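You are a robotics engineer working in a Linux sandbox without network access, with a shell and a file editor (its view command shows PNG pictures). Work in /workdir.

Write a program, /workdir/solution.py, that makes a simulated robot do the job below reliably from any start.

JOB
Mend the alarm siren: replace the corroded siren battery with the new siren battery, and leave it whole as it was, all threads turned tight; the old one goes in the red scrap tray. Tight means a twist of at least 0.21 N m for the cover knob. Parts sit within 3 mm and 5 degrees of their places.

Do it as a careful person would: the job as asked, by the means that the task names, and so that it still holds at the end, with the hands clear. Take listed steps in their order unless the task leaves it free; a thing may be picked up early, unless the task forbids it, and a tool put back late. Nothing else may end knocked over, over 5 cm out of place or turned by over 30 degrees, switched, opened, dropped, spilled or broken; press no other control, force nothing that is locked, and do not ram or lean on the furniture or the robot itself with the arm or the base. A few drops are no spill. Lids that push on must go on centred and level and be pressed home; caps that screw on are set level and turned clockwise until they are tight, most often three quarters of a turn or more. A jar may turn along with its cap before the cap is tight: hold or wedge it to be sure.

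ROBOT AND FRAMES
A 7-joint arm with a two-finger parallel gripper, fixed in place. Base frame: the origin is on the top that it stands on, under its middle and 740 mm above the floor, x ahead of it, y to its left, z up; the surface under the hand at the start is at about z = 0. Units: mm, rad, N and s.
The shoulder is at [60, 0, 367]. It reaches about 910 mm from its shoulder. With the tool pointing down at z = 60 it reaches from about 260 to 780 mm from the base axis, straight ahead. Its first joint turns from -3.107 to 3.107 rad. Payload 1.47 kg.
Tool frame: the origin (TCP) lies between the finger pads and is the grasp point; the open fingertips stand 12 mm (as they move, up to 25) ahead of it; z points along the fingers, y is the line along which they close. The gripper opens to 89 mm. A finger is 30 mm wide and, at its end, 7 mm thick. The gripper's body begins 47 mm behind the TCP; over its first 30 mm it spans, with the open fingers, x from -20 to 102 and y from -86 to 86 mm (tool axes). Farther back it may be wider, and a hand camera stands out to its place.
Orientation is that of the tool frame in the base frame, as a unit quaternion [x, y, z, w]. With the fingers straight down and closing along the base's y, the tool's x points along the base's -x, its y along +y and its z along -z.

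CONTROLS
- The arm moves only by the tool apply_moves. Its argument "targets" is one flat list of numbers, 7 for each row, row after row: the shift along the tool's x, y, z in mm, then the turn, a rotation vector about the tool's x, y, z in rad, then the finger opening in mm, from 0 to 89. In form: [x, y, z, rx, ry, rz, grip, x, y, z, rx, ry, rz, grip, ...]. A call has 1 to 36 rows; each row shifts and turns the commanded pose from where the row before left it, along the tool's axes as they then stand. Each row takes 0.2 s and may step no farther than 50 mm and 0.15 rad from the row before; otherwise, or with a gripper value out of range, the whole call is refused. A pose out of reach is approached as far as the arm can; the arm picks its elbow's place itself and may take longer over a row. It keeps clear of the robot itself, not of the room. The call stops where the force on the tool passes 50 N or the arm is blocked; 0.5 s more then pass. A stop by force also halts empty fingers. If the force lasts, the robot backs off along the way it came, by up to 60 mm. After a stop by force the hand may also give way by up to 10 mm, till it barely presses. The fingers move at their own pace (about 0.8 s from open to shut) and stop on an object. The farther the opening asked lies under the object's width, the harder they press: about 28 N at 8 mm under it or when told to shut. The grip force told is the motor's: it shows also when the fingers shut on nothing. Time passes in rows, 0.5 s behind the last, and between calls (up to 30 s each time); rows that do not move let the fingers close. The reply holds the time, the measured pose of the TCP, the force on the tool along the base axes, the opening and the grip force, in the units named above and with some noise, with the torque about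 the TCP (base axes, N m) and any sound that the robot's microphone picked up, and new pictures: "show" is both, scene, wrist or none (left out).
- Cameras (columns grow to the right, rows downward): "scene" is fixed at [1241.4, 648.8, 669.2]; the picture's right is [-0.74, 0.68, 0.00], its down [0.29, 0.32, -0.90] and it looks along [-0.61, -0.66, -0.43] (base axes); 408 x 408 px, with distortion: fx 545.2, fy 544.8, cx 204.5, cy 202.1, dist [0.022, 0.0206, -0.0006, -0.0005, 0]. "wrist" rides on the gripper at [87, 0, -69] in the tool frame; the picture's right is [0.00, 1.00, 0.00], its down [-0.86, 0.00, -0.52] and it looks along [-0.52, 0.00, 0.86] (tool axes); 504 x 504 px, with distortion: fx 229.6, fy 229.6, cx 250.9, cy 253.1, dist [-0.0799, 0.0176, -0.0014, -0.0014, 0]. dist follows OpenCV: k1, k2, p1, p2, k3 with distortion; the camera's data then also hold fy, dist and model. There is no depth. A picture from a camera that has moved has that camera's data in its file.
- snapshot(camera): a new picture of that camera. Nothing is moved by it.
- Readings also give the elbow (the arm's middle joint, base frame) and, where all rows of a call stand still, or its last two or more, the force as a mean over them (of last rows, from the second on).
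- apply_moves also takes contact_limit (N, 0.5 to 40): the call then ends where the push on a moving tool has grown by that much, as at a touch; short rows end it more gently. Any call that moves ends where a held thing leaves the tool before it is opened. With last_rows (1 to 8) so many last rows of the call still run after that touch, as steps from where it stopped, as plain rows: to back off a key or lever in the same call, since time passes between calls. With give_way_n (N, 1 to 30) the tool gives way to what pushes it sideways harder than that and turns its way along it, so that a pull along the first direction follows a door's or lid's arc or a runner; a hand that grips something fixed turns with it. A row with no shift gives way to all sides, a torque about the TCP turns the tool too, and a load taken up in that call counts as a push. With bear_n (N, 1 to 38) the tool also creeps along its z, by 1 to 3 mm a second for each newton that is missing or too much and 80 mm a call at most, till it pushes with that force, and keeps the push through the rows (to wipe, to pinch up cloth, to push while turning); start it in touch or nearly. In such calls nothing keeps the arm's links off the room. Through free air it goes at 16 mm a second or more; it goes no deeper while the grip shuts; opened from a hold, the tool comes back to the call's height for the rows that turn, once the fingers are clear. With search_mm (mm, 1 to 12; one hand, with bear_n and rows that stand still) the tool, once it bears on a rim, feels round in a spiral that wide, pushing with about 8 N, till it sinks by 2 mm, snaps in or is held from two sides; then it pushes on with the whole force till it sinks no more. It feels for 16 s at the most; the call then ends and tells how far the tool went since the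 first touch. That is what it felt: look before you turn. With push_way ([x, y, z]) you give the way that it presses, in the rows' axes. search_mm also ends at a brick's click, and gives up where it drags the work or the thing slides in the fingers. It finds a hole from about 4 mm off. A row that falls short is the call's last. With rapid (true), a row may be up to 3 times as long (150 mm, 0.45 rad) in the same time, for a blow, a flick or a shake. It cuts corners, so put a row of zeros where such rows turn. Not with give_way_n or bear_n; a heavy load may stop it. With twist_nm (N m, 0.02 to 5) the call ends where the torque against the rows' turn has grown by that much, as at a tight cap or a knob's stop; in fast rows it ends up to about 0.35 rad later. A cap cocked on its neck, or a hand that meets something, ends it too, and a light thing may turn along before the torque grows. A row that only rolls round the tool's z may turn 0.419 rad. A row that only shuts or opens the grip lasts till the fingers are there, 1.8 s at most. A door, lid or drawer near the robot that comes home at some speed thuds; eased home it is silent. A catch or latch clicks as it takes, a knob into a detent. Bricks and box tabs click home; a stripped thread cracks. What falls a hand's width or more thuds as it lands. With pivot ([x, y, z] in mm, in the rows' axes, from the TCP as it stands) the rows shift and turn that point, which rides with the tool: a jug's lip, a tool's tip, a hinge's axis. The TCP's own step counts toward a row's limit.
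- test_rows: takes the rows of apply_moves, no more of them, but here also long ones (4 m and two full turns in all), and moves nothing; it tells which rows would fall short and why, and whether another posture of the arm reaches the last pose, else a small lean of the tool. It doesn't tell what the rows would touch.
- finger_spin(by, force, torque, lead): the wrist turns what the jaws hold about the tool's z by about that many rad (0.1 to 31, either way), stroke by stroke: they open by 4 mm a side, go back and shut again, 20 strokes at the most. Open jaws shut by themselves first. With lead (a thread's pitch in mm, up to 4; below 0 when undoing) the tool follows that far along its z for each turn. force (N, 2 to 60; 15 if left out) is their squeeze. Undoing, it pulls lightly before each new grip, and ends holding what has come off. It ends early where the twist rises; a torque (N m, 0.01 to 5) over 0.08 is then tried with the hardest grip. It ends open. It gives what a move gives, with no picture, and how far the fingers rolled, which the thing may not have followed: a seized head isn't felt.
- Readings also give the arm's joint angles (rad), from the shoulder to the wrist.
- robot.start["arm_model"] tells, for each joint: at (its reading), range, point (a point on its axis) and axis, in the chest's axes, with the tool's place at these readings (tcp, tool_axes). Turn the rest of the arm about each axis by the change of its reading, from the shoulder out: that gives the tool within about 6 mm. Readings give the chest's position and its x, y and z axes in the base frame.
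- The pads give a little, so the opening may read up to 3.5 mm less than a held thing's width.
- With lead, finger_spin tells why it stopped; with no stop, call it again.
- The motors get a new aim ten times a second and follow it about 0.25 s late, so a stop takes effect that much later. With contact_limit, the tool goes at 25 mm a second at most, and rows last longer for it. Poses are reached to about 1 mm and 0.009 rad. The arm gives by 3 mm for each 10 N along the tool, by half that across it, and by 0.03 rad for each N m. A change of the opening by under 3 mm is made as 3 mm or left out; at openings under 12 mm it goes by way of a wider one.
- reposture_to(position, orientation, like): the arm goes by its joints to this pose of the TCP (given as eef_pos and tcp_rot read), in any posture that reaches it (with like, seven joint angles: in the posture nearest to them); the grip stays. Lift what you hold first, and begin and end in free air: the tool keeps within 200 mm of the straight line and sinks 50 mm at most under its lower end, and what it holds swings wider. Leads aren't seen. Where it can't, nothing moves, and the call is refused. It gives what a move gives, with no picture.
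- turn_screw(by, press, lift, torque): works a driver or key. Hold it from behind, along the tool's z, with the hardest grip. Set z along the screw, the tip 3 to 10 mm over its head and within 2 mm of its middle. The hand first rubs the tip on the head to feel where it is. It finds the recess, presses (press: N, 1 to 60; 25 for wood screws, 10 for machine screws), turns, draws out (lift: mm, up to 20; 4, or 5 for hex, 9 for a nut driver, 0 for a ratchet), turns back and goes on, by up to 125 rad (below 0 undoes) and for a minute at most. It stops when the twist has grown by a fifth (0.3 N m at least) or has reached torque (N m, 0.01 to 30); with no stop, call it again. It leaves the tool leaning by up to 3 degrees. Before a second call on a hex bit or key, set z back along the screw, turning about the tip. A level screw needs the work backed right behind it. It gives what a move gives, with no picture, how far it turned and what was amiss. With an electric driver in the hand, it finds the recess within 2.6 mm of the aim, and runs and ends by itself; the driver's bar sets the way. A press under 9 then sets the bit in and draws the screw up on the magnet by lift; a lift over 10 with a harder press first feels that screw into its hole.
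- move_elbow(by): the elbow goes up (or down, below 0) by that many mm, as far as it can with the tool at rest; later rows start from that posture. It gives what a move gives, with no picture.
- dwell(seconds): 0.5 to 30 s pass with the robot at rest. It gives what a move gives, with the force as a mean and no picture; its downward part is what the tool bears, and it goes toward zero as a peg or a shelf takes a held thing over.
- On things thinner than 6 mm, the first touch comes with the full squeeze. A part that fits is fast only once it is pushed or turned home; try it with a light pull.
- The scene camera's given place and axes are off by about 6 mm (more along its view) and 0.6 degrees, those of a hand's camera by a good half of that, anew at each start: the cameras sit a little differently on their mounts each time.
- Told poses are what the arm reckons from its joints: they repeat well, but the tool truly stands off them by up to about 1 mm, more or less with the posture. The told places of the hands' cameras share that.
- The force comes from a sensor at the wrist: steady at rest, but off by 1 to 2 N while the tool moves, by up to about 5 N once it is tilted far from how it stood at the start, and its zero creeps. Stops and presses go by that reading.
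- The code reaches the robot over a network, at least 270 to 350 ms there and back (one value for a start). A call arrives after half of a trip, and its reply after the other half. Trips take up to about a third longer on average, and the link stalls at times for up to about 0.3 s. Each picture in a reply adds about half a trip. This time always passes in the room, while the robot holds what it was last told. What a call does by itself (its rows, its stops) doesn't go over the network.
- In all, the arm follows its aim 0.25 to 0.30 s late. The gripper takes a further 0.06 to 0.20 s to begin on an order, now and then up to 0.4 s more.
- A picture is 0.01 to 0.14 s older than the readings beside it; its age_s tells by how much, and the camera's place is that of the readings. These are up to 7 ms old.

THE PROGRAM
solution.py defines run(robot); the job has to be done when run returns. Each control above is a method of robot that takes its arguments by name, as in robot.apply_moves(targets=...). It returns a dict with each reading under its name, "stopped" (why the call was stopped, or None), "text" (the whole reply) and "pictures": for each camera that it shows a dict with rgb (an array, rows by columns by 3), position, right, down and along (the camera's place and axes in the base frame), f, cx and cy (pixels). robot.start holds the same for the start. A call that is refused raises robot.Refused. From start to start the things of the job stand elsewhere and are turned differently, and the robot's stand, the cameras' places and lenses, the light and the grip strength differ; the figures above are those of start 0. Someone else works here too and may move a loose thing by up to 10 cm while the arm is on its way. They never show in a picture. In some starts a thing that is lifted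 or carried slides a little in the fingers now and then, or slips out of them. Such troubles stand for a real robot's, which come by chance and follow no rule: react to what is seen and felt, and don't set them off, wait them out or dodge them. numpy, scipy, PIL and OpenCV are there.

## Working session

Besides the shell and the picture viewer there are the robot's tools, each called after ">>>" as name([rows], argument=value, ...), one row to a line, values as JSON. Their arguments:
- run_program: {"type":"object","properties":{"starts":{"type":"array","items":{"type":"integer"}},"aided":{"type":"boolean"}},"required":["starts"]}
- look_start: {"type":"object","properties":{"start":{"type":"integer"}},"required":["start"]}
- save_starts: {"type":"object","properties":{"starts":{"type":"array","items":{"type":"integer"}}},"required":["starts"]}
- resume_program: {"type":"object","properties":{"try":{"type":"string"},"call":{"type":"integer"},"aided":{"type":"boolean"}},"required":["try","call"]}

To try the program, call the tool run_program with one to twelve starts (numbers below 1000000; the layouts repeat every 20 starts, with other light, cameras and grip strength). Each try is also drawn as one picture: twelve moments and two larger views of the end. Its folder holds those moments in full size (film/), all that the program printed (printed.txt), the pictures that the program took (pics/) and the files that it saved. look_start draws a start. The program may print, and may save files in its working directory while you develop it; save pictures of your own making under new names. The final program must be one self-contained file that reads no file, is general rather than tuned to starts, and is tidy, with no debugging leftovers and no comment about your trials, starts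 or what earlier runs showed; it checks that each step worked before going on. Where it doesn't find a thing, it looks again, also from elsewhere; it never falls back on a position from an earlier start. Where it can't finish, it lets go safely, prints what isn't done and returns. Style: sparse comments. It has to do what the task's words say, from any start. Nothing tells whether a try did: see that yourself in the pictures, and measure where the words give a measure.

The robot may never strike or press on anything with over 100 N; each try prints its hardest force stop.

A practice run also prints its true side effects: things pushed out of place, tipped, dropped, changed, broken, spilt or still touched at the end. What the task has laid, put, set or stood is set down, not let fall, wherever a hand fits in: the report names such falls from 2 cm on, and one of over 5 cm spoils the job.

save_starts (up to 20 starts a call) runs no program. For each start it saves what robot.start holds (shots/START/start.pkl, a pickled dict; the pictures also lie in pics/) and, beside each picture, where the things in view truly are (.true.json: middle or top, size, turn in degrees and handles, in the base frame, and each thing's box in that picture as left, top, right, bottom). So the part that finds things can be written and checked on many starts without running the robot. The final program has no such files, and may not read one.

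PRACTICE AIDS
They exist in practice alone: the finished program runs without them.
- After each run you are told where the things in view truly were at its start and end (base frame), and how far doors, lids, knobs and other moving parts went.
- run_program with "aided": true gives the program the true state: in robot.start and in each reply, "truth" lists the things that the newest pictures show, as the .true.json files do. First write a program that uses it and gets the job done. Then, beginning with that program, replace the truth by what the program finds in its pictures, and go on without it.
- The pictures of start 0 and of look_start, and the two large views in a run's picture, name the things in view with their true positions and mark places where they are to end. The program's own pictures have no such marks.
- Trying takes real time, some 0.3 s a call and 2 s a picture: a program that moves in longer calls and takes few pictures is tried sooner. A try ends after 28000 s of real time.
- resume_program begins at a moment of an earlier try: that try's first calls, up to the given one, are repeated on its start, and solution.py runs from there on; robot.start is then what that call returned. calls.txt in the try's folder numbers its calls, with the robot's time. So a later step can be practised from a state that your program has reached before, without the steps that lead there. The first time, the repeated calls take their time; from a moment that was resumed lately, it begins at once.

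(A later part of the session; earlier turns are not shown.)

View /workdir/pics/ov_scene0.png

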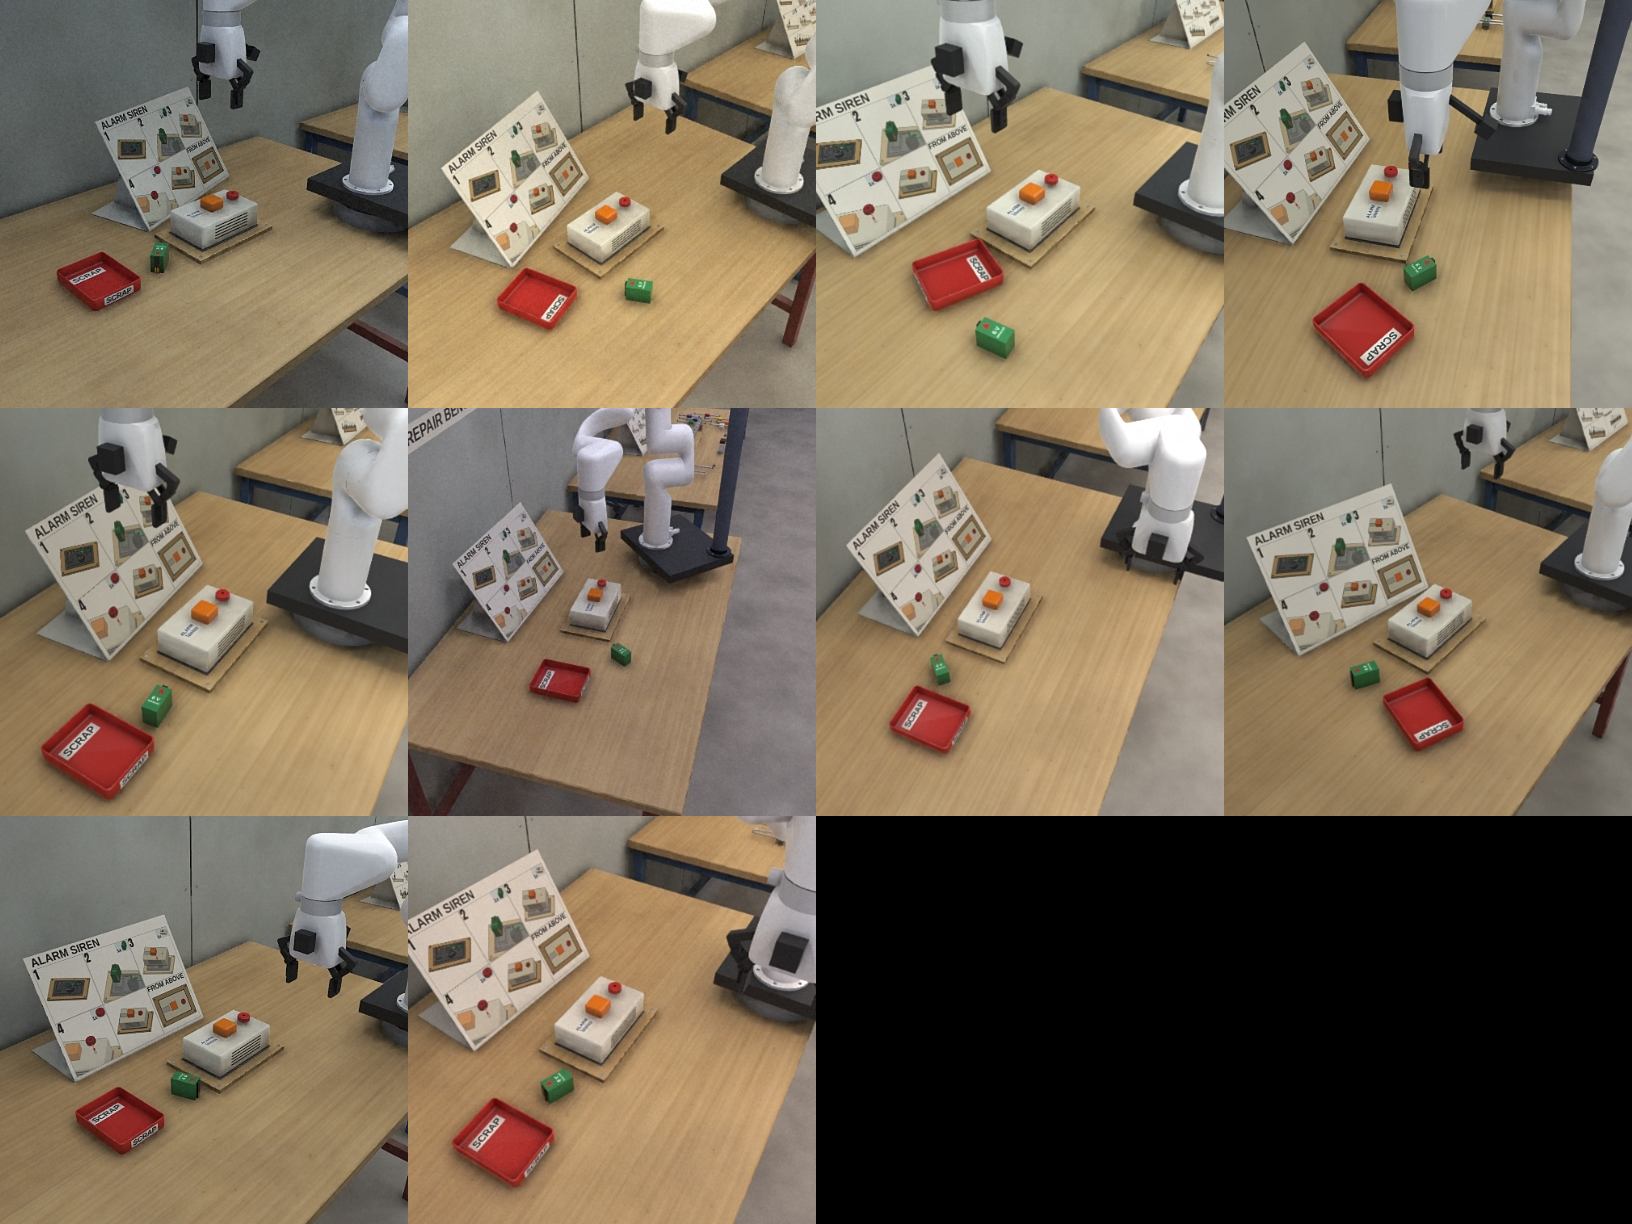

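View /workdir/pics/ov_wrist0.png

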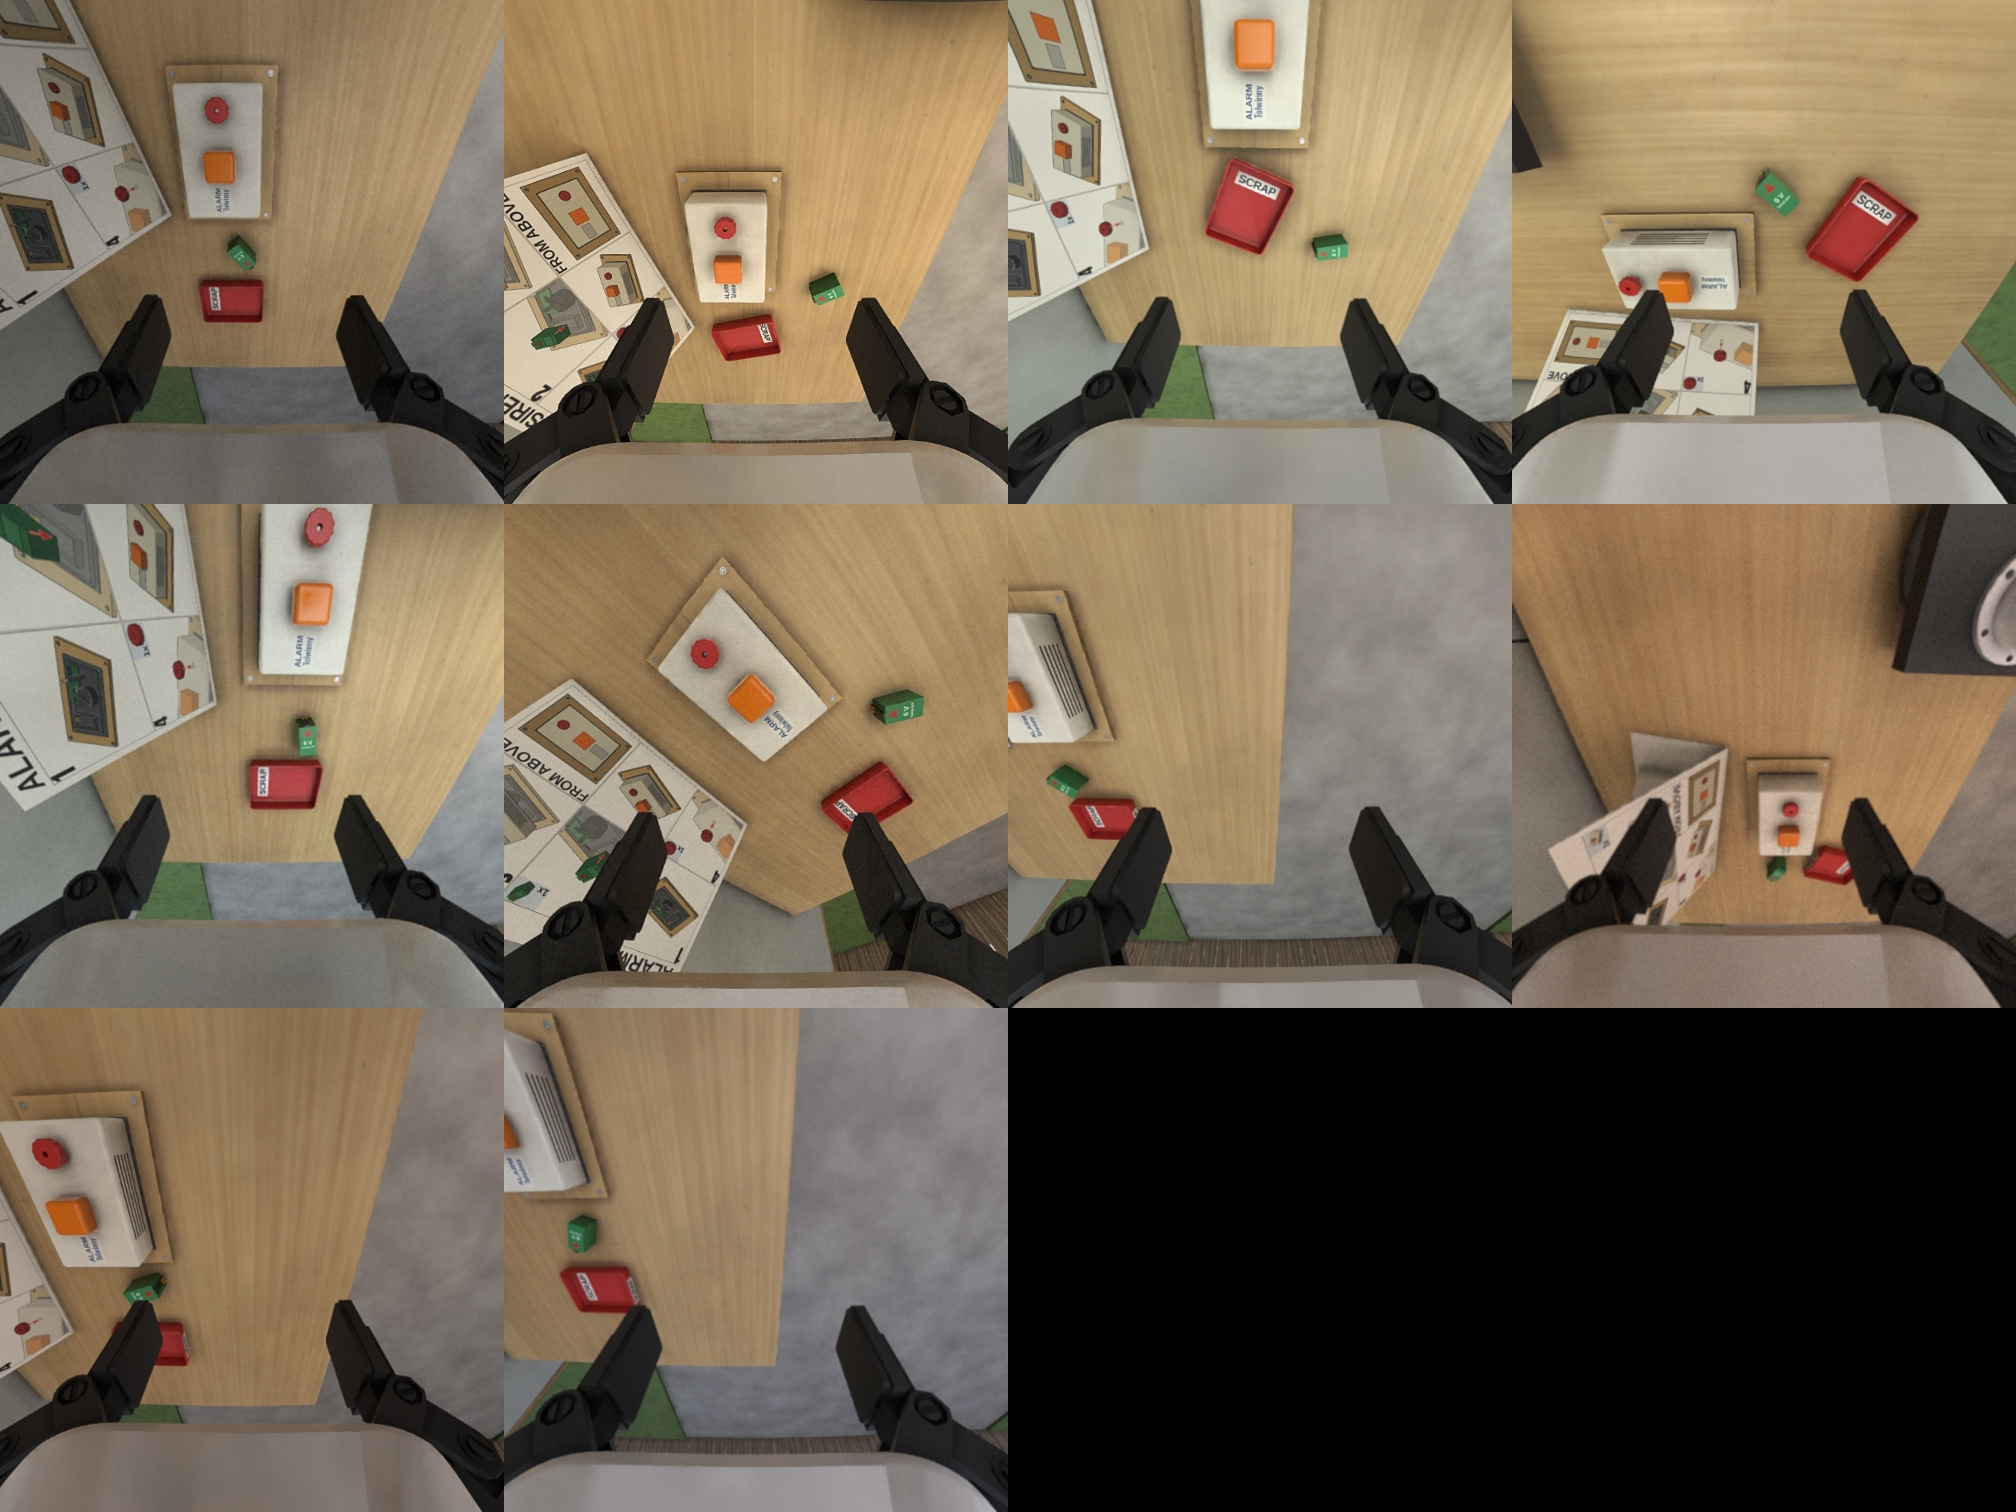

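View /workdir/pics/ov_scene1.png

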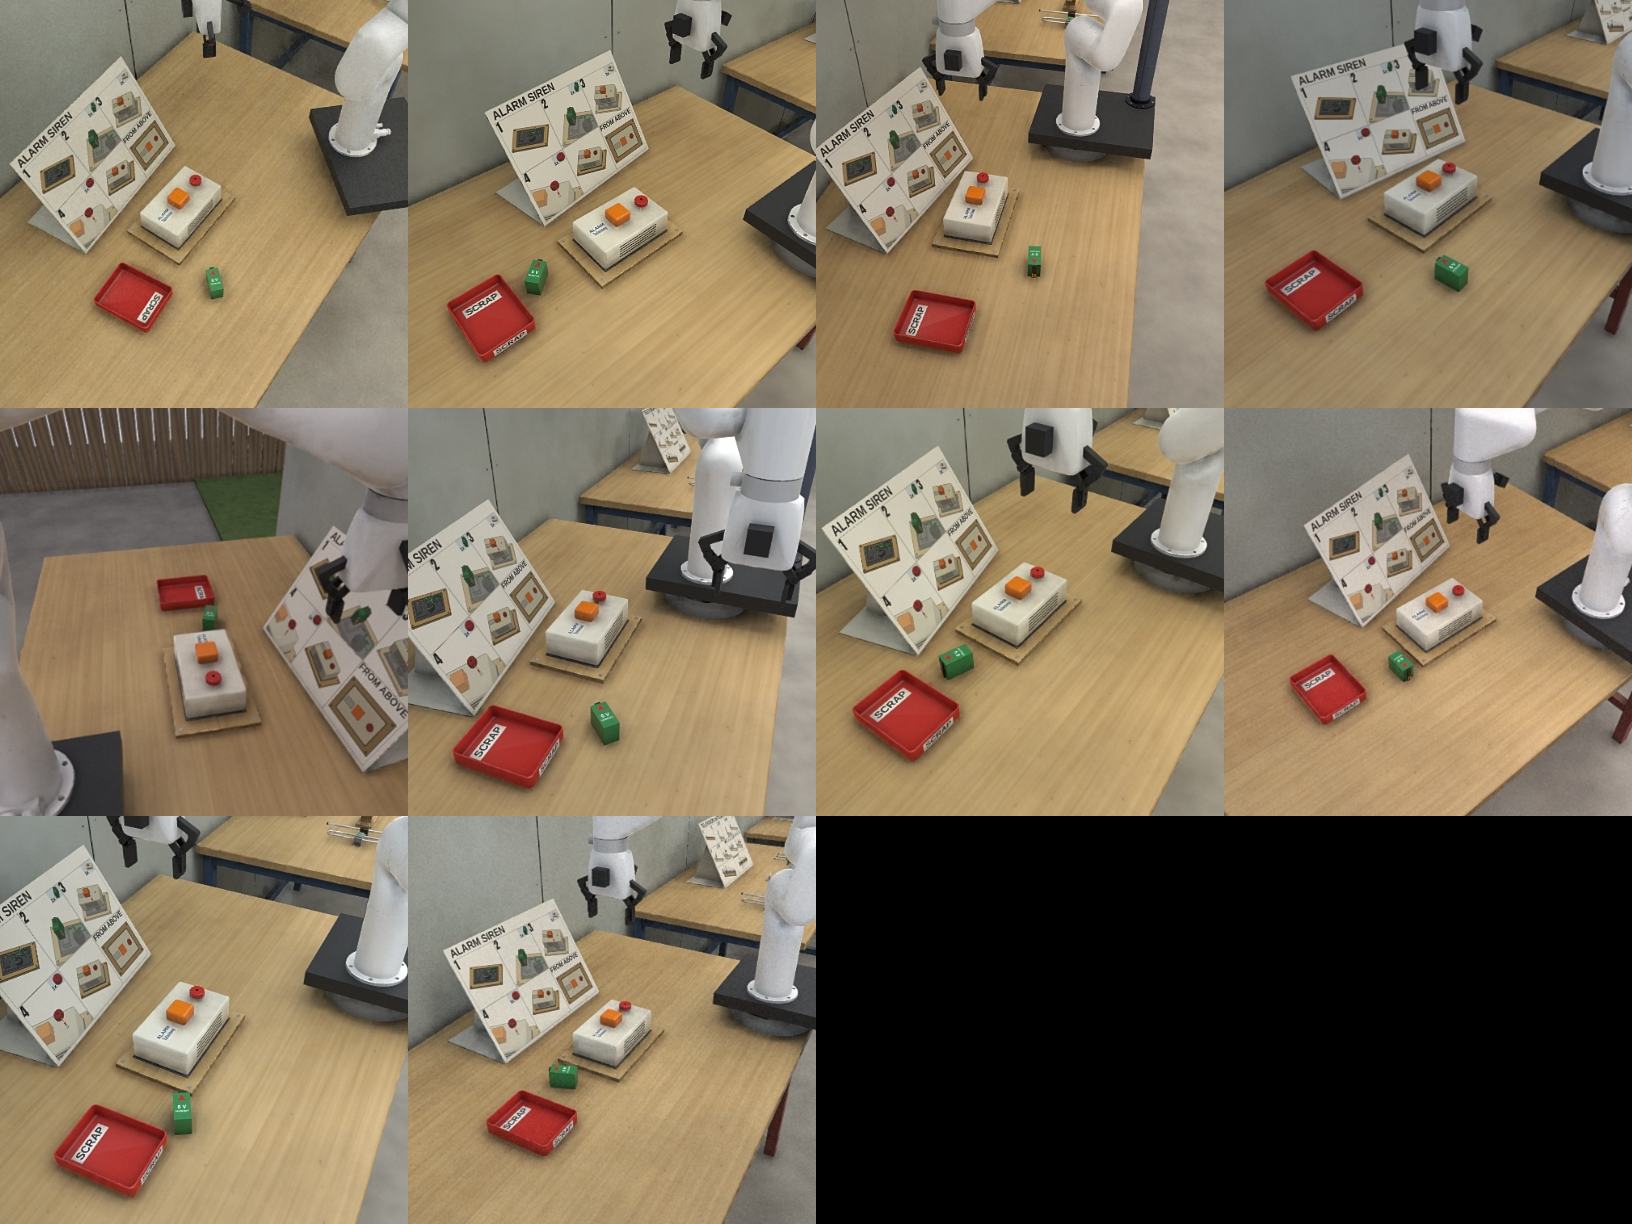

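```bash
cd /workdir; cat > c.py <<'E'
import pickle,json,numpy as np
from scipy.spatial.transform import Rotation as Rot
np.set_printoptions(precision=3,suppress=True,linewidth=200)
for s in range(20):
    d=pickle.load(open(f'shots/{s}/start.pkl','rb'))
    R=Rot.from_quat(d['tcp_rot']).as_matrix(); p=np.array(d['eef_pos'])
    w=d['pictures']['wrist']
    print(s,R.T@(w['position']-p),R.T@w['along'],R.T@w['right'],w['f'],w['cx'],w['cy'],w['dist'],d['pictures']['scene']['f'], d['joint angles'], d['chest position'])
E
python3 c.py
```

```text
0 [ 86.6  -0.5 -68.9] [-0.518 -0.001  0.855] [-0.002  1.     0.   ] 229.6 250.9 253.1 [-0.08   0.018 -0.001 -0.001  0.   ] 545.2 [-0.937, -0.262, 0.476, 2.176, 0.127, 1.201, 2.62] [-0.1, 0.1, 366.9]
1 [ 86.9  -0.5 -69.2] [-0.518  0.     0.855] [-0.001  1.    -0.001] 229.6 250.9 253.1 [-0.08   0.018 -0.001 -0.001  0.   ] 545.2 [-0.89, -0.417, 0.201, 2.456, 0.093, 1.098, 2.396] [0.0, -0.1, 367.0]
2 [ 87.3   0.1 -69.3] [-0.517  0.002  0.856] [ 0.001  1.    -0.002] 229.6 250.9 253.1 [-0.08   0.018 -0.001 -0.001  0.   ] 456.8 [-0.744, -0.003, 0.049, 2.0, 0.0, 1.145, 2.445] [0.0, 0.0, 366.9]
3 [ 86.399  -0.373 -69.2  ] [-0.517 -0.001  0.856] [0.001 1.    0.001] 229.6 250.9 253.1 [-0.08   0.018 -0.001 -0.001  0.   ] 463.7 [1.241, 0.145, 0.096, 2.005, -0.017, 0.993, -1.796] [0.2, 0.1, 366.9]
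4 [ 86.938   0.462 -68.827] [-0.518  0.     0.855] [-0.002  1.    -0.001] 229.6 250.9 253.1 [-0.08   0.018 -0.001 -0.001  0.   ] 494.0 [-0.869, -0.19, 0.115, 2.213, 0.021, 1.119, 2.375] [0.2, 0.0, 367.2]
5 [ 86.797   0.809 -69.201] [-0.517  0.     0.856] [-0.002  1.    -0.001] 229.6 250.9 253.1 [-0.08   0.018 -0.001 -0.001  0.   ] 545.2 [1.271, -0.309, -0.74, 2.349, -0.243, 1.037, -2.464] [0.0, 0.0, 367.2]
6 [ 86.062  -0.2   -68.872] [-0.517  0.001  0.856] [-0.     1.    -0.001] 229.6 250.9 253.1 [-0.08   0.018 -0.001 -0.001  0.   ] 545.2 [1.581, -0.749, -1.136, 2.187, -0.681, 1.379, -2.414] [0.1, 0.1, 367.0]
7 [ 86.2     0.211 -69.1  ] [-0.518 -0.     0.855] [-0.001  1.    -0.001] 229.6 250.9 253.1 [-0.08   0.018 -0.001 -0.001  0.   ] 545.2 [-1.312, -0.475, 0.07, 2.484, 0.037, 1.133, 1.874] [-0.1, 0.1, 366.9]
8 [ 86.      0.072 -69.   ] [-0.517 -0.002  0.856] [-0.002  1.     0.001] 229.6 250.9 253.1 [-0.08   0.018 -0.001 -0.001  0.   ] 545.2 [-1.787, -0.955, 1.283, 2.281, 0.925, 1.368, 2.189] [-0.1, -0.0, 367.1]
9 [ 86.161  -0.583 -69.072] [-0.516  0.     0.856] [0.001 1.    0.   ] 229.6 250.9 253.1 [-0.08   0.018 -0.001 -0.001  0.   ] 469.9 [1.489, -0.782, -1.059, 2.201, -0.672, 1.431, -2.44] [-0.2, -0.1, 366.9]
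10 [ 87.44   -0.151 -69.025] [-0.517 -0.     0.856] [-0.  1. -0.] 229.6 250.9 253.1 [-0.08   0.018 -0.001 -0.001  0.   ] 545.2 [-0.911, -0.222, 0.414, 2.244, 0.098, 1.103, 2.587] [0.1, -0.1, 367.0]
11 [ 86.599  -0.585 -69.299] [-0.519  0.     0.855] [0.001 1.    0.   ] 229.6 250.9 253.1 [-0.08   0.018 -0.001 -0.001  0.   ] 429.7 [-1.614, -0.239, 0.063, 2.304, 0.017, 1.073, 1.583] [-0.1, 0.1, 367.1]
12 [ 86.2  -0.1 -69.2] [-0.517 -0.001  0.856] [-0.001  1.     0.001] 229.6 250.9 253.1 [-0.08   0.018 -0.001 -0.001  0.   ] 545.2 [-0.838, -0.337, 0.084, 2.346, 0.03, 1.131, 2.37] [0.1, 0.0, 367.2]
13 [ 86.598   0.973 -69.4  ] [-0.516 -0.001  0.857] [-0.002  1.     0.   ] 229.6 250.9 253.1 [-0.08   0.018 -0.001 -0.001  0.   ] 477.5 [-0.911, -0.311, 0.087, 2.388, 0.03, 1.063, 2.297] [0.1, -0.1, 366.9]
14 [ 86.4  -0.2 -69.4] [-0.517 -0.001  0.856] [-0.     1.     0.001] 229.6 250.9 253.1 [-0.08   0.018 -0.001 -0.001  0.   ] 408.3 [-1.396, 0.157, -0.054, 1.88, 0.009, 1.105, 1.688] [-0.0, -0.2, 367.0]
15 [ 85.962  -0.438 -69.071] [-0.516  0.001  0.856] [ 0.001  1.    -0.001] 229.6 250.9 253.1 [-0.08   0.018 -0.001 -0.001  0.   ] 469.0 [1.635, -0.513, -1.204, 2.316, -0.546, 1.091, -2.391] [-0.1, 0.0, 367.0]
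16 [ 87.2   0.4 -69.1] [-0.516  0.001  0.856] [0.001 1.    0.   ] 229.6 250.9 253.1 [-0.08   0.018 -0.001 -0.001  0.   ] 457.3 [-1.805, -0.873, 1.154, 2.168, 0.782, 1.466, 2.201] [0.1, 0.1, 367.0]
17 [ 86.339  -0.061 -69.228] [-0.517 -0.002  0.856] [-0.     1.     0.002] 229.6 250.9 253.1 [-0.08   0.018 -0.001 -0.001  0.   ] 545.2 [-0.831, -0.456, 0.086, 2.513, 0.042, 1.086, 2.367] [0.1, -0.0, 366.7]
18 [ 87.1   0.  -69. ] [-0.516 -0.     0.857] [-0.001  1.     0.   ] 229.6 250.9 253.1 [-0.08   0.018 -0.001 -0.001  0.   ] 517.0 [-1.047, -0.07, 0.038, 2.037, 0.003, 1.175, 2.131] [0.2, 0.1, 367.0]
19 [ 87.1   0.8 -68.9] [-0.518 -0.002  0.855] [-0.001  1.     0.001] 229.6 250.9 253.1 [-0.08   0.018 -0.001 -0.001  0.   ] 545.2 [-1.03, -0.166, 0.068, 2.217, 0.012, 1.091, 2.173] [0.0, -0.1, 367.0]
```

```bash
mkdir -p /workdir/dev; cd /workdir; cat > dev/lib0.py <<'E'
import math, pickle
import numpy as np
from scipy.spatial.transform import Rotation as Rot
np.set_printoptions(precision=2, suppress=True, linewidth=200)

def down(yaw, tilt=0.0):
    c, s = math.cos(yaw), math.sin(yaw)
    R = np.array([[c, s, 0], [s, -c, 0], [0, 0, -1.0]])
    return R @ Rot.from_rotvec([0, tilt, 0]).as_matrix()

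def wrap(a):
    return (a + math.pi) % (2 * math.pi) - math.pi

class Arm:
    def __init__(s, robot):
        s.r = robot; s.log = []; s.grip = None
        s.take(robot.start)
        s.grip = 89.0 if s.w > 85 else (max(0, s.w - 8) if s.last['finger_force'] > 3 else s.w)
    def take(s, rep, tag=''):
        s.last = rep
        s.p = np.array(rep['eef_pos'], float)
        s.R = Rot.from_quat(rep['tcp_rot']).as_matrix()
        s.w = rep['gripper_width']; s.F = np.array(rep['force'])
        s.yaw = math.atan2(s.R[1, 0], s.R[0, 0])
        s.log.append((tag, rep))
        return rep
    def say(s, tag=''):
        r = s.last
        print(tag, 't', r['time_s'], 'p', s.p, 'yaw %.1f' % math.degrees(s.yaw), 'z', s.R[:, 2].round(3).tolist(), 'F', s.F, 'T', r['torque'], 'w', s.w, r['finger_force'], 'j7', r['joint angles'][6], r['stopped'])
    def go(s, p=None, yaw=None, tilt=0.0, grip=None, step=45.0, show=None, tag='', hold=0, **kw):
        p = s.p.copy() if p is None else np.array(p, float)
        yaw = s.yaw if yaw is None else yaw
        if grip is not None: s.grip = grip
        ph0 = math.atan2(s.p[1], s.p[0] - 60); ph1 = math.atan2(p[1], p[0] - 60)
        j7 = s.last['joint angles'][6]
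        dy = wrap(yaw - s.yaw)
        j = j7 + wrap(ph1 - ph0) - dy
        if j > 3.2: dy += 2 * math.pi
        if j < -3.2: dy -= 2 * math.pi
        res0 = Rot.from_matrix(down(s.yaw).T @ s.R).as_rotvec(); res1 = np.array([0, tilt, 0])
        n = max(1, math.ceil(np.linalg.norm(p - s.p) / step), math.ceil((abs(dy) + np.linalg.norm(res1 - res0)) / 0.14))
        rows = []; pp, RR = s.p, s.R
        for i in range(1, n + 1):
            f = i / n
            q = s.p + f * (p - s.p); Q = down(s.yaw + f * dy) @ Rot.from_rotvec(res0 + f * (res1 - res0)).as_matrix()
            rows.append([*(RR.T @ (q - pp)), *Rot.from_matrix(RR.T @ Q).as_rotvec(), s.grip]); pp, RR = q, Q
        rows += [[0] * 6 + [s.grip]] * hold
        while rows:
            part, rows = rows[:36], rows[36:]
            a = dict(kw)
            if show and not rows: a['show'] = show
            s.take(s.r.apply_moves(targets=[float(x) for r in part for x in r], **a), tag)
            if s.last['stopped']: break
        s.say(tag)
        return s.last
    def fingers(s, g, show=None, tag=''):
        s.grip = g
        a = {'show': show} if show else {}
        s.take(s.r.apply_moves(targets=[0, 0, 0, 0, 0, 0, g], **a), tag); s.say(tag)
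    def dump(s):
        pickle.dump(s.log, open('log.pkl', 'wb'))
E
cat > dev/e1.py <<'E'
def run(robot):
    a = Arm(robot)
    print(robot.start.get('truth'))
    d = math.radians
    a.go([330, -290, 300], d(106), tilt=d(-20), show='both', tag='leaf')
    a.go([400, -320, 270], d(106), tilt=d(-20), show='wrist', tag='leaf')
    a.go([260, -340, 270], d(106), tilt=d(-20), show='wrist', tag='leaf')
    a.go([400, -210, 300], d(0), tag='up')
    a.go([370, -210, 170], d(0), show='wrist', tag='top')
    a.go([338, -210, 125], d(0), show='both', tag='knob')
    print(a.last['text'])
    a.go([338, -210, 200], d(0))
    a.go([597, -183, 200], d(39))
    a.go([597, -183, 80], d(39), show='wrist', tag='bat')
    a.go([597, -183, 80], d(-51), show='wrist', tag='bat')
    a.go([597, -183, 80], d(-141), show='wrist', tag='bat')
    a.dump()
E
cat dev/lib0.py dev/e1.py > solution.py
```

```text
(no output)
```

>>> run_program(starts=[0], aided=true)

```text
start 0: the program ran to its end; ended at 33 s after 12 calls; force stops 0; side effects: none; picture: runs/003_start0/film.png
truly, at the start (base frame, mm): new siren battery middle [597.0, -183.0, 22.0], turned -51.0 degrees; siren cover middle [400.0, -210.0, 59.0], turned 180.0 degrees; cover knob middle [338.0, -210.0, 85.0], turned 180.0 degrees; scrap top [740.0, -210.0, 4.0], turned 180.0 degrees; leaflet middle [343.0, -475.0, 133.0], turned -164.0 degrees
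truly, at the end (base frame, mm): new siren battery middle [597.0, -183.0, 22.0], turned -51.0 degrees; siren cover middle [400.0, -210.0, 59.0], turned 180.0 degrees; cover knob middle [338.0, -210.0, 85.0], turned 180.0 degrees; scrap top [740.0, -210.0, 4.0], turned 180.0 degrees; red scrap tray middle [740.0, -210.0, 15.0], turned 180.0 degrees; leaflet middle [343.0, -475.0, 133.0], turned -164.0 degrees
[597.0, -183.0, 22.0], 'size': [30.0, 62.0, 44.0], 'yaw': -51.0, 'tilt': 0, 'foot_top_z': [0.0, 44.0]}, {'name': 'siren cover', 'centre': [400.0, -210.0, 59.0], 'size': [190.0, 120.0, 86.0], 'yaw': 180.0, 'tilt': 0, 'foot_top_z': [16.0, 102.0]}, {'name': 'cover knob', 'centre': [338.0, -210.0, 85.0], 'size': [32.0, 32.0, 18.0], 'yaw': 180.0, 'tilt': 0, 'foot_top_z': [76.0, 93.0]}, {'name': 'scrap', 'top': [740.0, -210.0, 4.0], 'size': [114.0, 144.0], 'yaw': 180.0}, {'name': 'leaflet', 'centre': [343.0, -475.0, 133.0], 'size': [420.0, 193.0, 265.0], 'yaw': -164.0, 'tilt': 0, 'foot_top_z': [0.0, 265.0]}]
leaf t 9.5 p [ 330.9 -290.   299. ] yaw 105.9 z [0.097, -0.33, -0.939] F [0.2 0.  0.3] T [0.0, 0.03, 0.0] w 88.8 0.0 j7 -2.306 None
leaf t 11.3 p [ 400.3 -319.7  270.8] yaw 105.8 z [0.095, -0.331, -0.939] F [ 0.  -0.3  0.3] T [0.05, 0.01, 0.01] w 88.8 0.1 j7 -2.239 None
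leaf t 13.2 p [ 258.8 -340.6  270. ] yaw 106.3 z [0.093, -0.326, -0.941] F [ 0.  -0.1  0.3] T [0.03, 0.01, -0.01] w 88.8 0.1 j7 -2.539 None
up t 17.4 p [ 400.4 -209.9  300. ] yaw -0.0 z [-0.006, -0.002, -1.0] F [ 0.5 -0.1  0.2] T [0.0, 0.07, 0.0] w 88.8 0.1 j7 -0.564 None
top t 18.9 p [ 370.7 -210.7  170.2] yaw 0.1 z [0.002, 0.004, -1.0] F [-0.1  0.   0. ] T [-0.01, -0.02, 0.01] w 88.8 0.1 j7 -0.607 None
knob t 20.3 p [ 338.3 -209.2  124.8] yaw 0.0 z [0.006, 0.0, -1.0] F [ 0.  -0.1  0.2] T [0.02, 0.01, 0.01] w 88.8 0.1 j7 -0.651 None
time_s: 20.3
eef_pos: [338.3, -209.2, 124.8]
tcp_rot: [1.0, 0.0, 0.003, 0.0]
force: [0.0, -0.1, 0.2]
torque: [0.02, 0.01, 0.01]
gripper_width: 88.8
finger_force: 0.1
joint angles: [-0.667, 0.051, 0.021, 2.695, 0.005, 0.393, -0.651]
elbow: [113.0, -40.8, 657.0]
joints allow a turn about the tool's z of: [3.665, -2.443]
chest position: [-0.1, 0.1, 366.9]
chest axes: [[1.0, 0.0, 0.0], [0.0, 1.0, 0.0], [0.0, 0.0, 1.0]]
 t 21.9 p [ 338.6 -209.8  199.5] yaw 0.0 z [0.0, -0.008, -1.0] F [0.2 0.2 0.3] T [-0.04, 0.03, 0.01] w 88.8 0.1 j7 -0.66 None
 t 24.0 p [ 597.3 -183.1  199.2] yaw 39.2 z [-0.005, 0.002, -1.0] F [0.2 0.2 0. ] T [-0.05, 0.02, 0.0] w 88.8 0.1 j7 -0.923 None
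bat t 25.5 p [ 596.7 -183.7   81.3] yaw 38.9 z [-0.003, 0.001, -1.0] F [-0.7  0.   0.4] T [0.0, -0.12, 0.01] w 88.8 0.1 j7 -0.883 None
bat t 28.9 p [ 597.2 -182.2   79.1] yaw -51.4 z [0.007, 0.001, -1.0] F [ 0.4 -0.1  0.1] T [0.01, 0.06, 0.0] w 88.8 0.1 j7 0.459 None
bat t 32.4 p [ 596.9 -182.9   80.5] yaw -140.7 z [-0.004, 0.005, -1.0] F [-0.2  0.1  0. ] T [-0.02, -0.02, 0.01] w 88.8 0.0 j7 1.81 None
```

```bash
cd /workdir; ls -R runs/003_start0; cat runs/003_start0/calls.txt | cut -c1-200; cat > dev/mont.py <<'E'
import sys
from PIL import Image
out=sys.argv[1]; cols=int(sys.argv[2]); sc=float(sys.argv[3]); fs=sys.argv[4:]
ims=[Image.open(f).convert('RGB') for f in fs]
w=int(max(i.width for i in ims)*sc); h=int(max(i.height for i in ims)*sc)
M=Image.new('RGB',(w*cols,h*((len(ims)+cols-1)//cols)))
for k,i in enumerate(ims): M.paste(i.resize((int(i.width*sc),int(i.height*sc)),Image.BICUBIC),(w*(k%cols),h*(k//cols)))
M.save(out)
E
```

```text
runs/003_start0:
calls.txt
film
film.png
log.pkl
pics
printed.txt
solution.py

runs/003_start0/film:
00_0s.png
01_8s.png
02_8s.png
03_10s.png
04_17s.png
05_17s.png
06_20s.png
07_20s.png
08_25s.png
09_32s.png
10_32s.png
11_33s.png

runs/003_start0/pics:
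000_scene.json
000_scene.png
000_wrist.json
000_wrist.png
003_scene.json
003_scene.png
003_wrist.json
003_wrist.png
004_wrist.json
004_wrist.png
005_wrist.json
005_wrist.png
008_wrist.json
008_wrist.png
009_scene.json
009_scene.png
009_wrist.json
009_wrist.png
012_wrist.json
012_wrist.png
014_wrist.json
014_wrist.png
015_wrist.json
015_wrist.png
1 7.9 s apply_moves
2 9.5 s apply_moves
3 11.3 s apply_moves
4 13.2 s apply_moves
5 17.4 s apply_moves
6 18.9 s apply_moves
7 20.3 s apply_moves
8 21.9 s apply_moves
9 24.0 s apply_moves
10 25.5 s apply_moves
11 28.9 s apply_moves
12 32.4 s apply_moves
```

```bash
cd /workdir; P=runs/003_start0/pics; python3 - <<'E'
from PIL import Image
P='runs/003_start0/pics/'
a=Image.open(P+'003_wrist.png').rotate(180).resize((1260,1260),Image.BICUBIC).crop((0,380,1260,1260)); a.save('pics/a.png')
E
python3 dev/mont.py pics/b.png 3 1.2 $P/008_wrist.png $P/009_wrist.png $P/009_scene.png $P/012_wrist.png $P/014_wrist.png $P/015_wrist.png
```

```text
(no output)
```

View /workdir/pics/a.png

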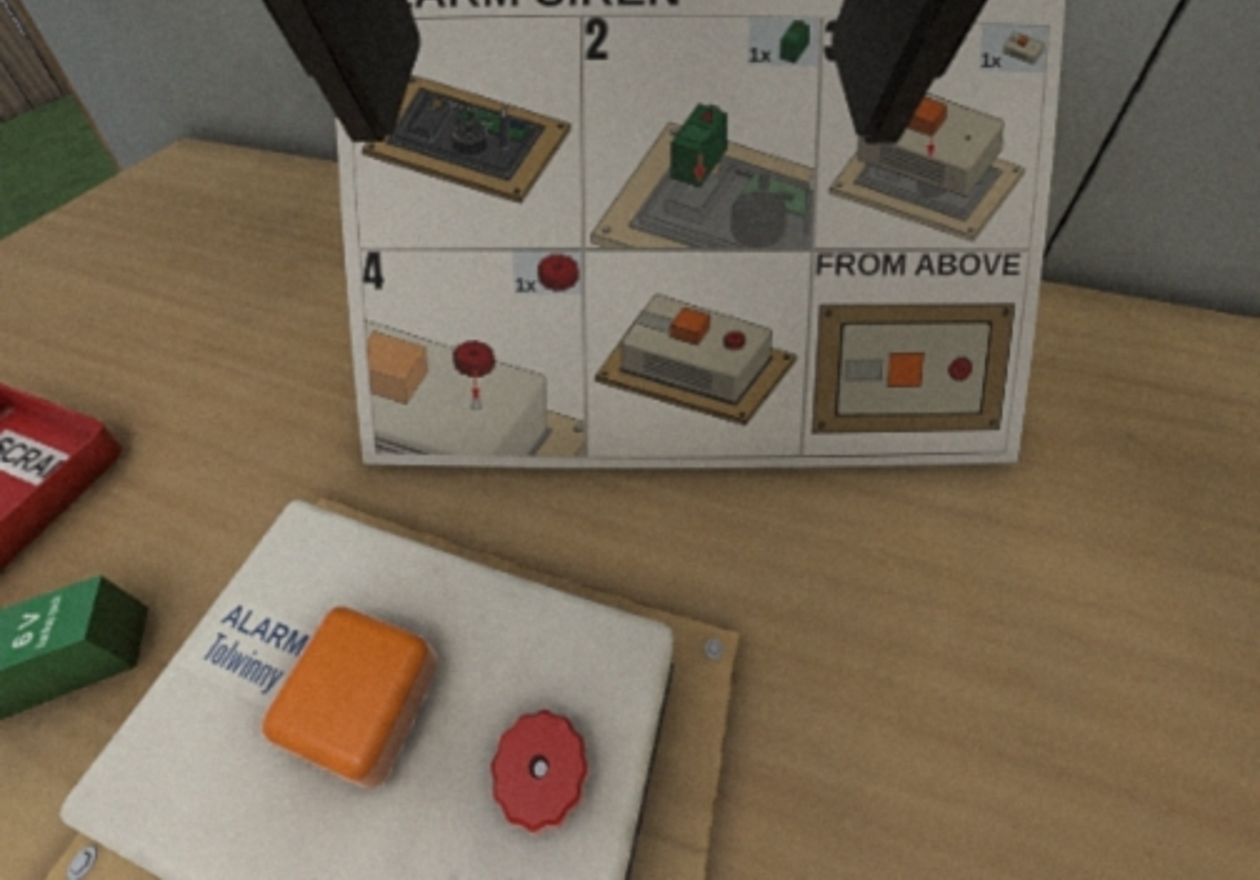

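View /workdir/pics/b.png

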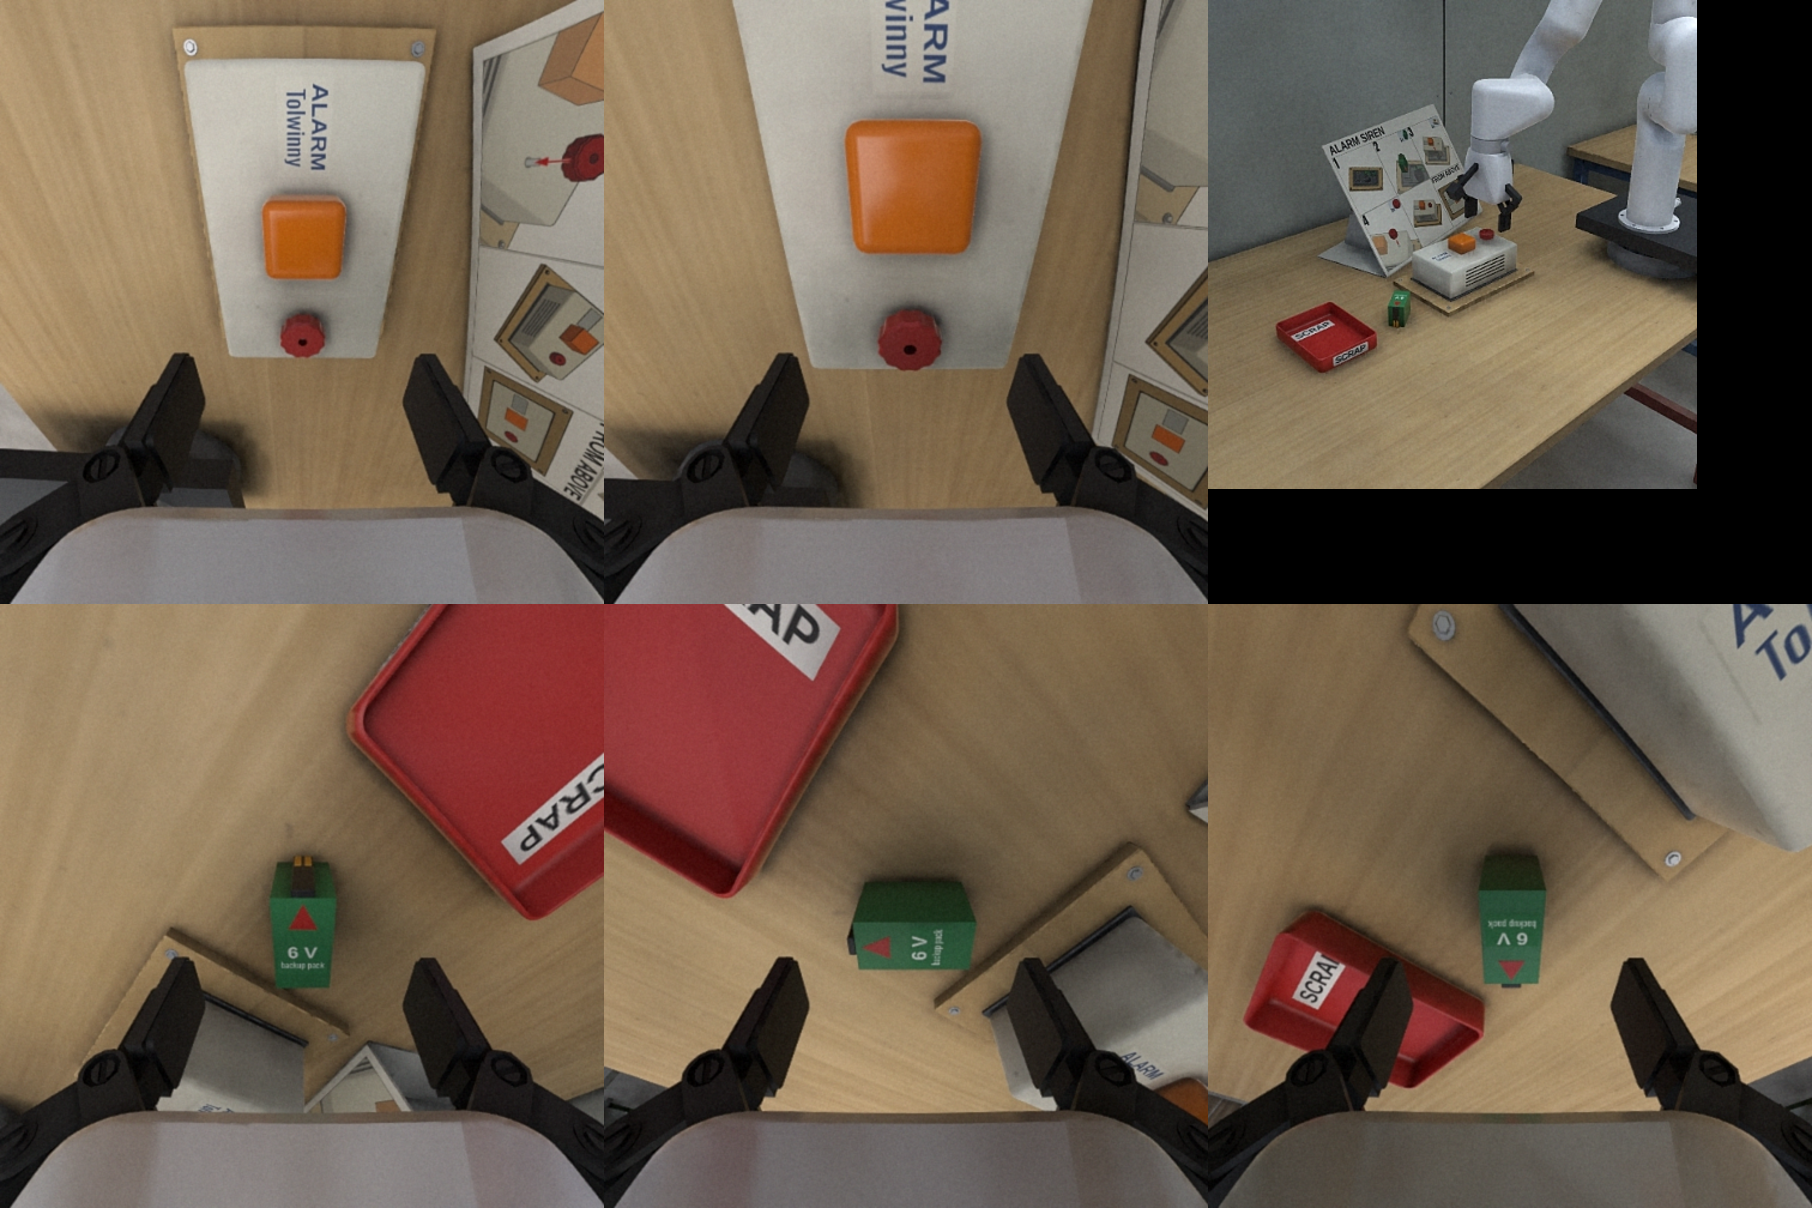

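```bash
cd /workdir; cat > dev/e2.py <<'E'
def run(robot):
    a = Arm(robot)
    d = math.radians
    def raw(rows, tag, **kw):
        a.take(robot.apply_moves(targets=[float(x) for r in rows for x in r], **kw), tag); a.say(tag)
    a.go([450, -40, 250], d(0))
    a.go([450, -40, 60], d(0))
    for i in range(3): raw([[0]*6+[89]], 'zero')
    for i in range(4): raw([[0.5,0,0,0,0,0,89]], 'x+.5')
    for i in range(4): raw([[-0.5,0,0,0,0,0,89]], 'x-.5')
    for i in range(3): raw([[0,0,0,0,0.004,0,89]], 'ry')
    for i in range(2): raw([[0,20,0,0,0,0,89]], 'y+20')
    for i in range(2): raw([[0,-20,0,0,0,0,89]], 'y-20')
    for g in (89, 60, 46, 32, 15, 0):
        a.go([450, -40, 32], d(0), grip=g, hold=3)
        a.go([450, -40, 0], d(0), step=2, contact_limit=3, tag='touch%d'%g)
        print(a.last['text'].split('\n')[0])
        raw([[0]*6+[g]]*3, 'zero')
        a.go([450, -40, 32], d(0), show='wrist')
    a.go([450, -40, 200], d(0), grip=50)
    a.go([338, -210, 150], d(0))
    a.go([338, -210, 103], d(0), contact_limit=5, show='both')
    a.take(robot.finger_spin(by=-6.3, force=20, lead=-1.0)); print(a.last['text']); print({k:v for k,v in a.last.items() if k not in('text','pictures')})
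    a.take(robot.snapshot(camera='wrist')); print(a.last['text'])
    a.dump()
E
cat dev/lib0.py dev/e2.py > solution.py
```

```text
(no output)
```

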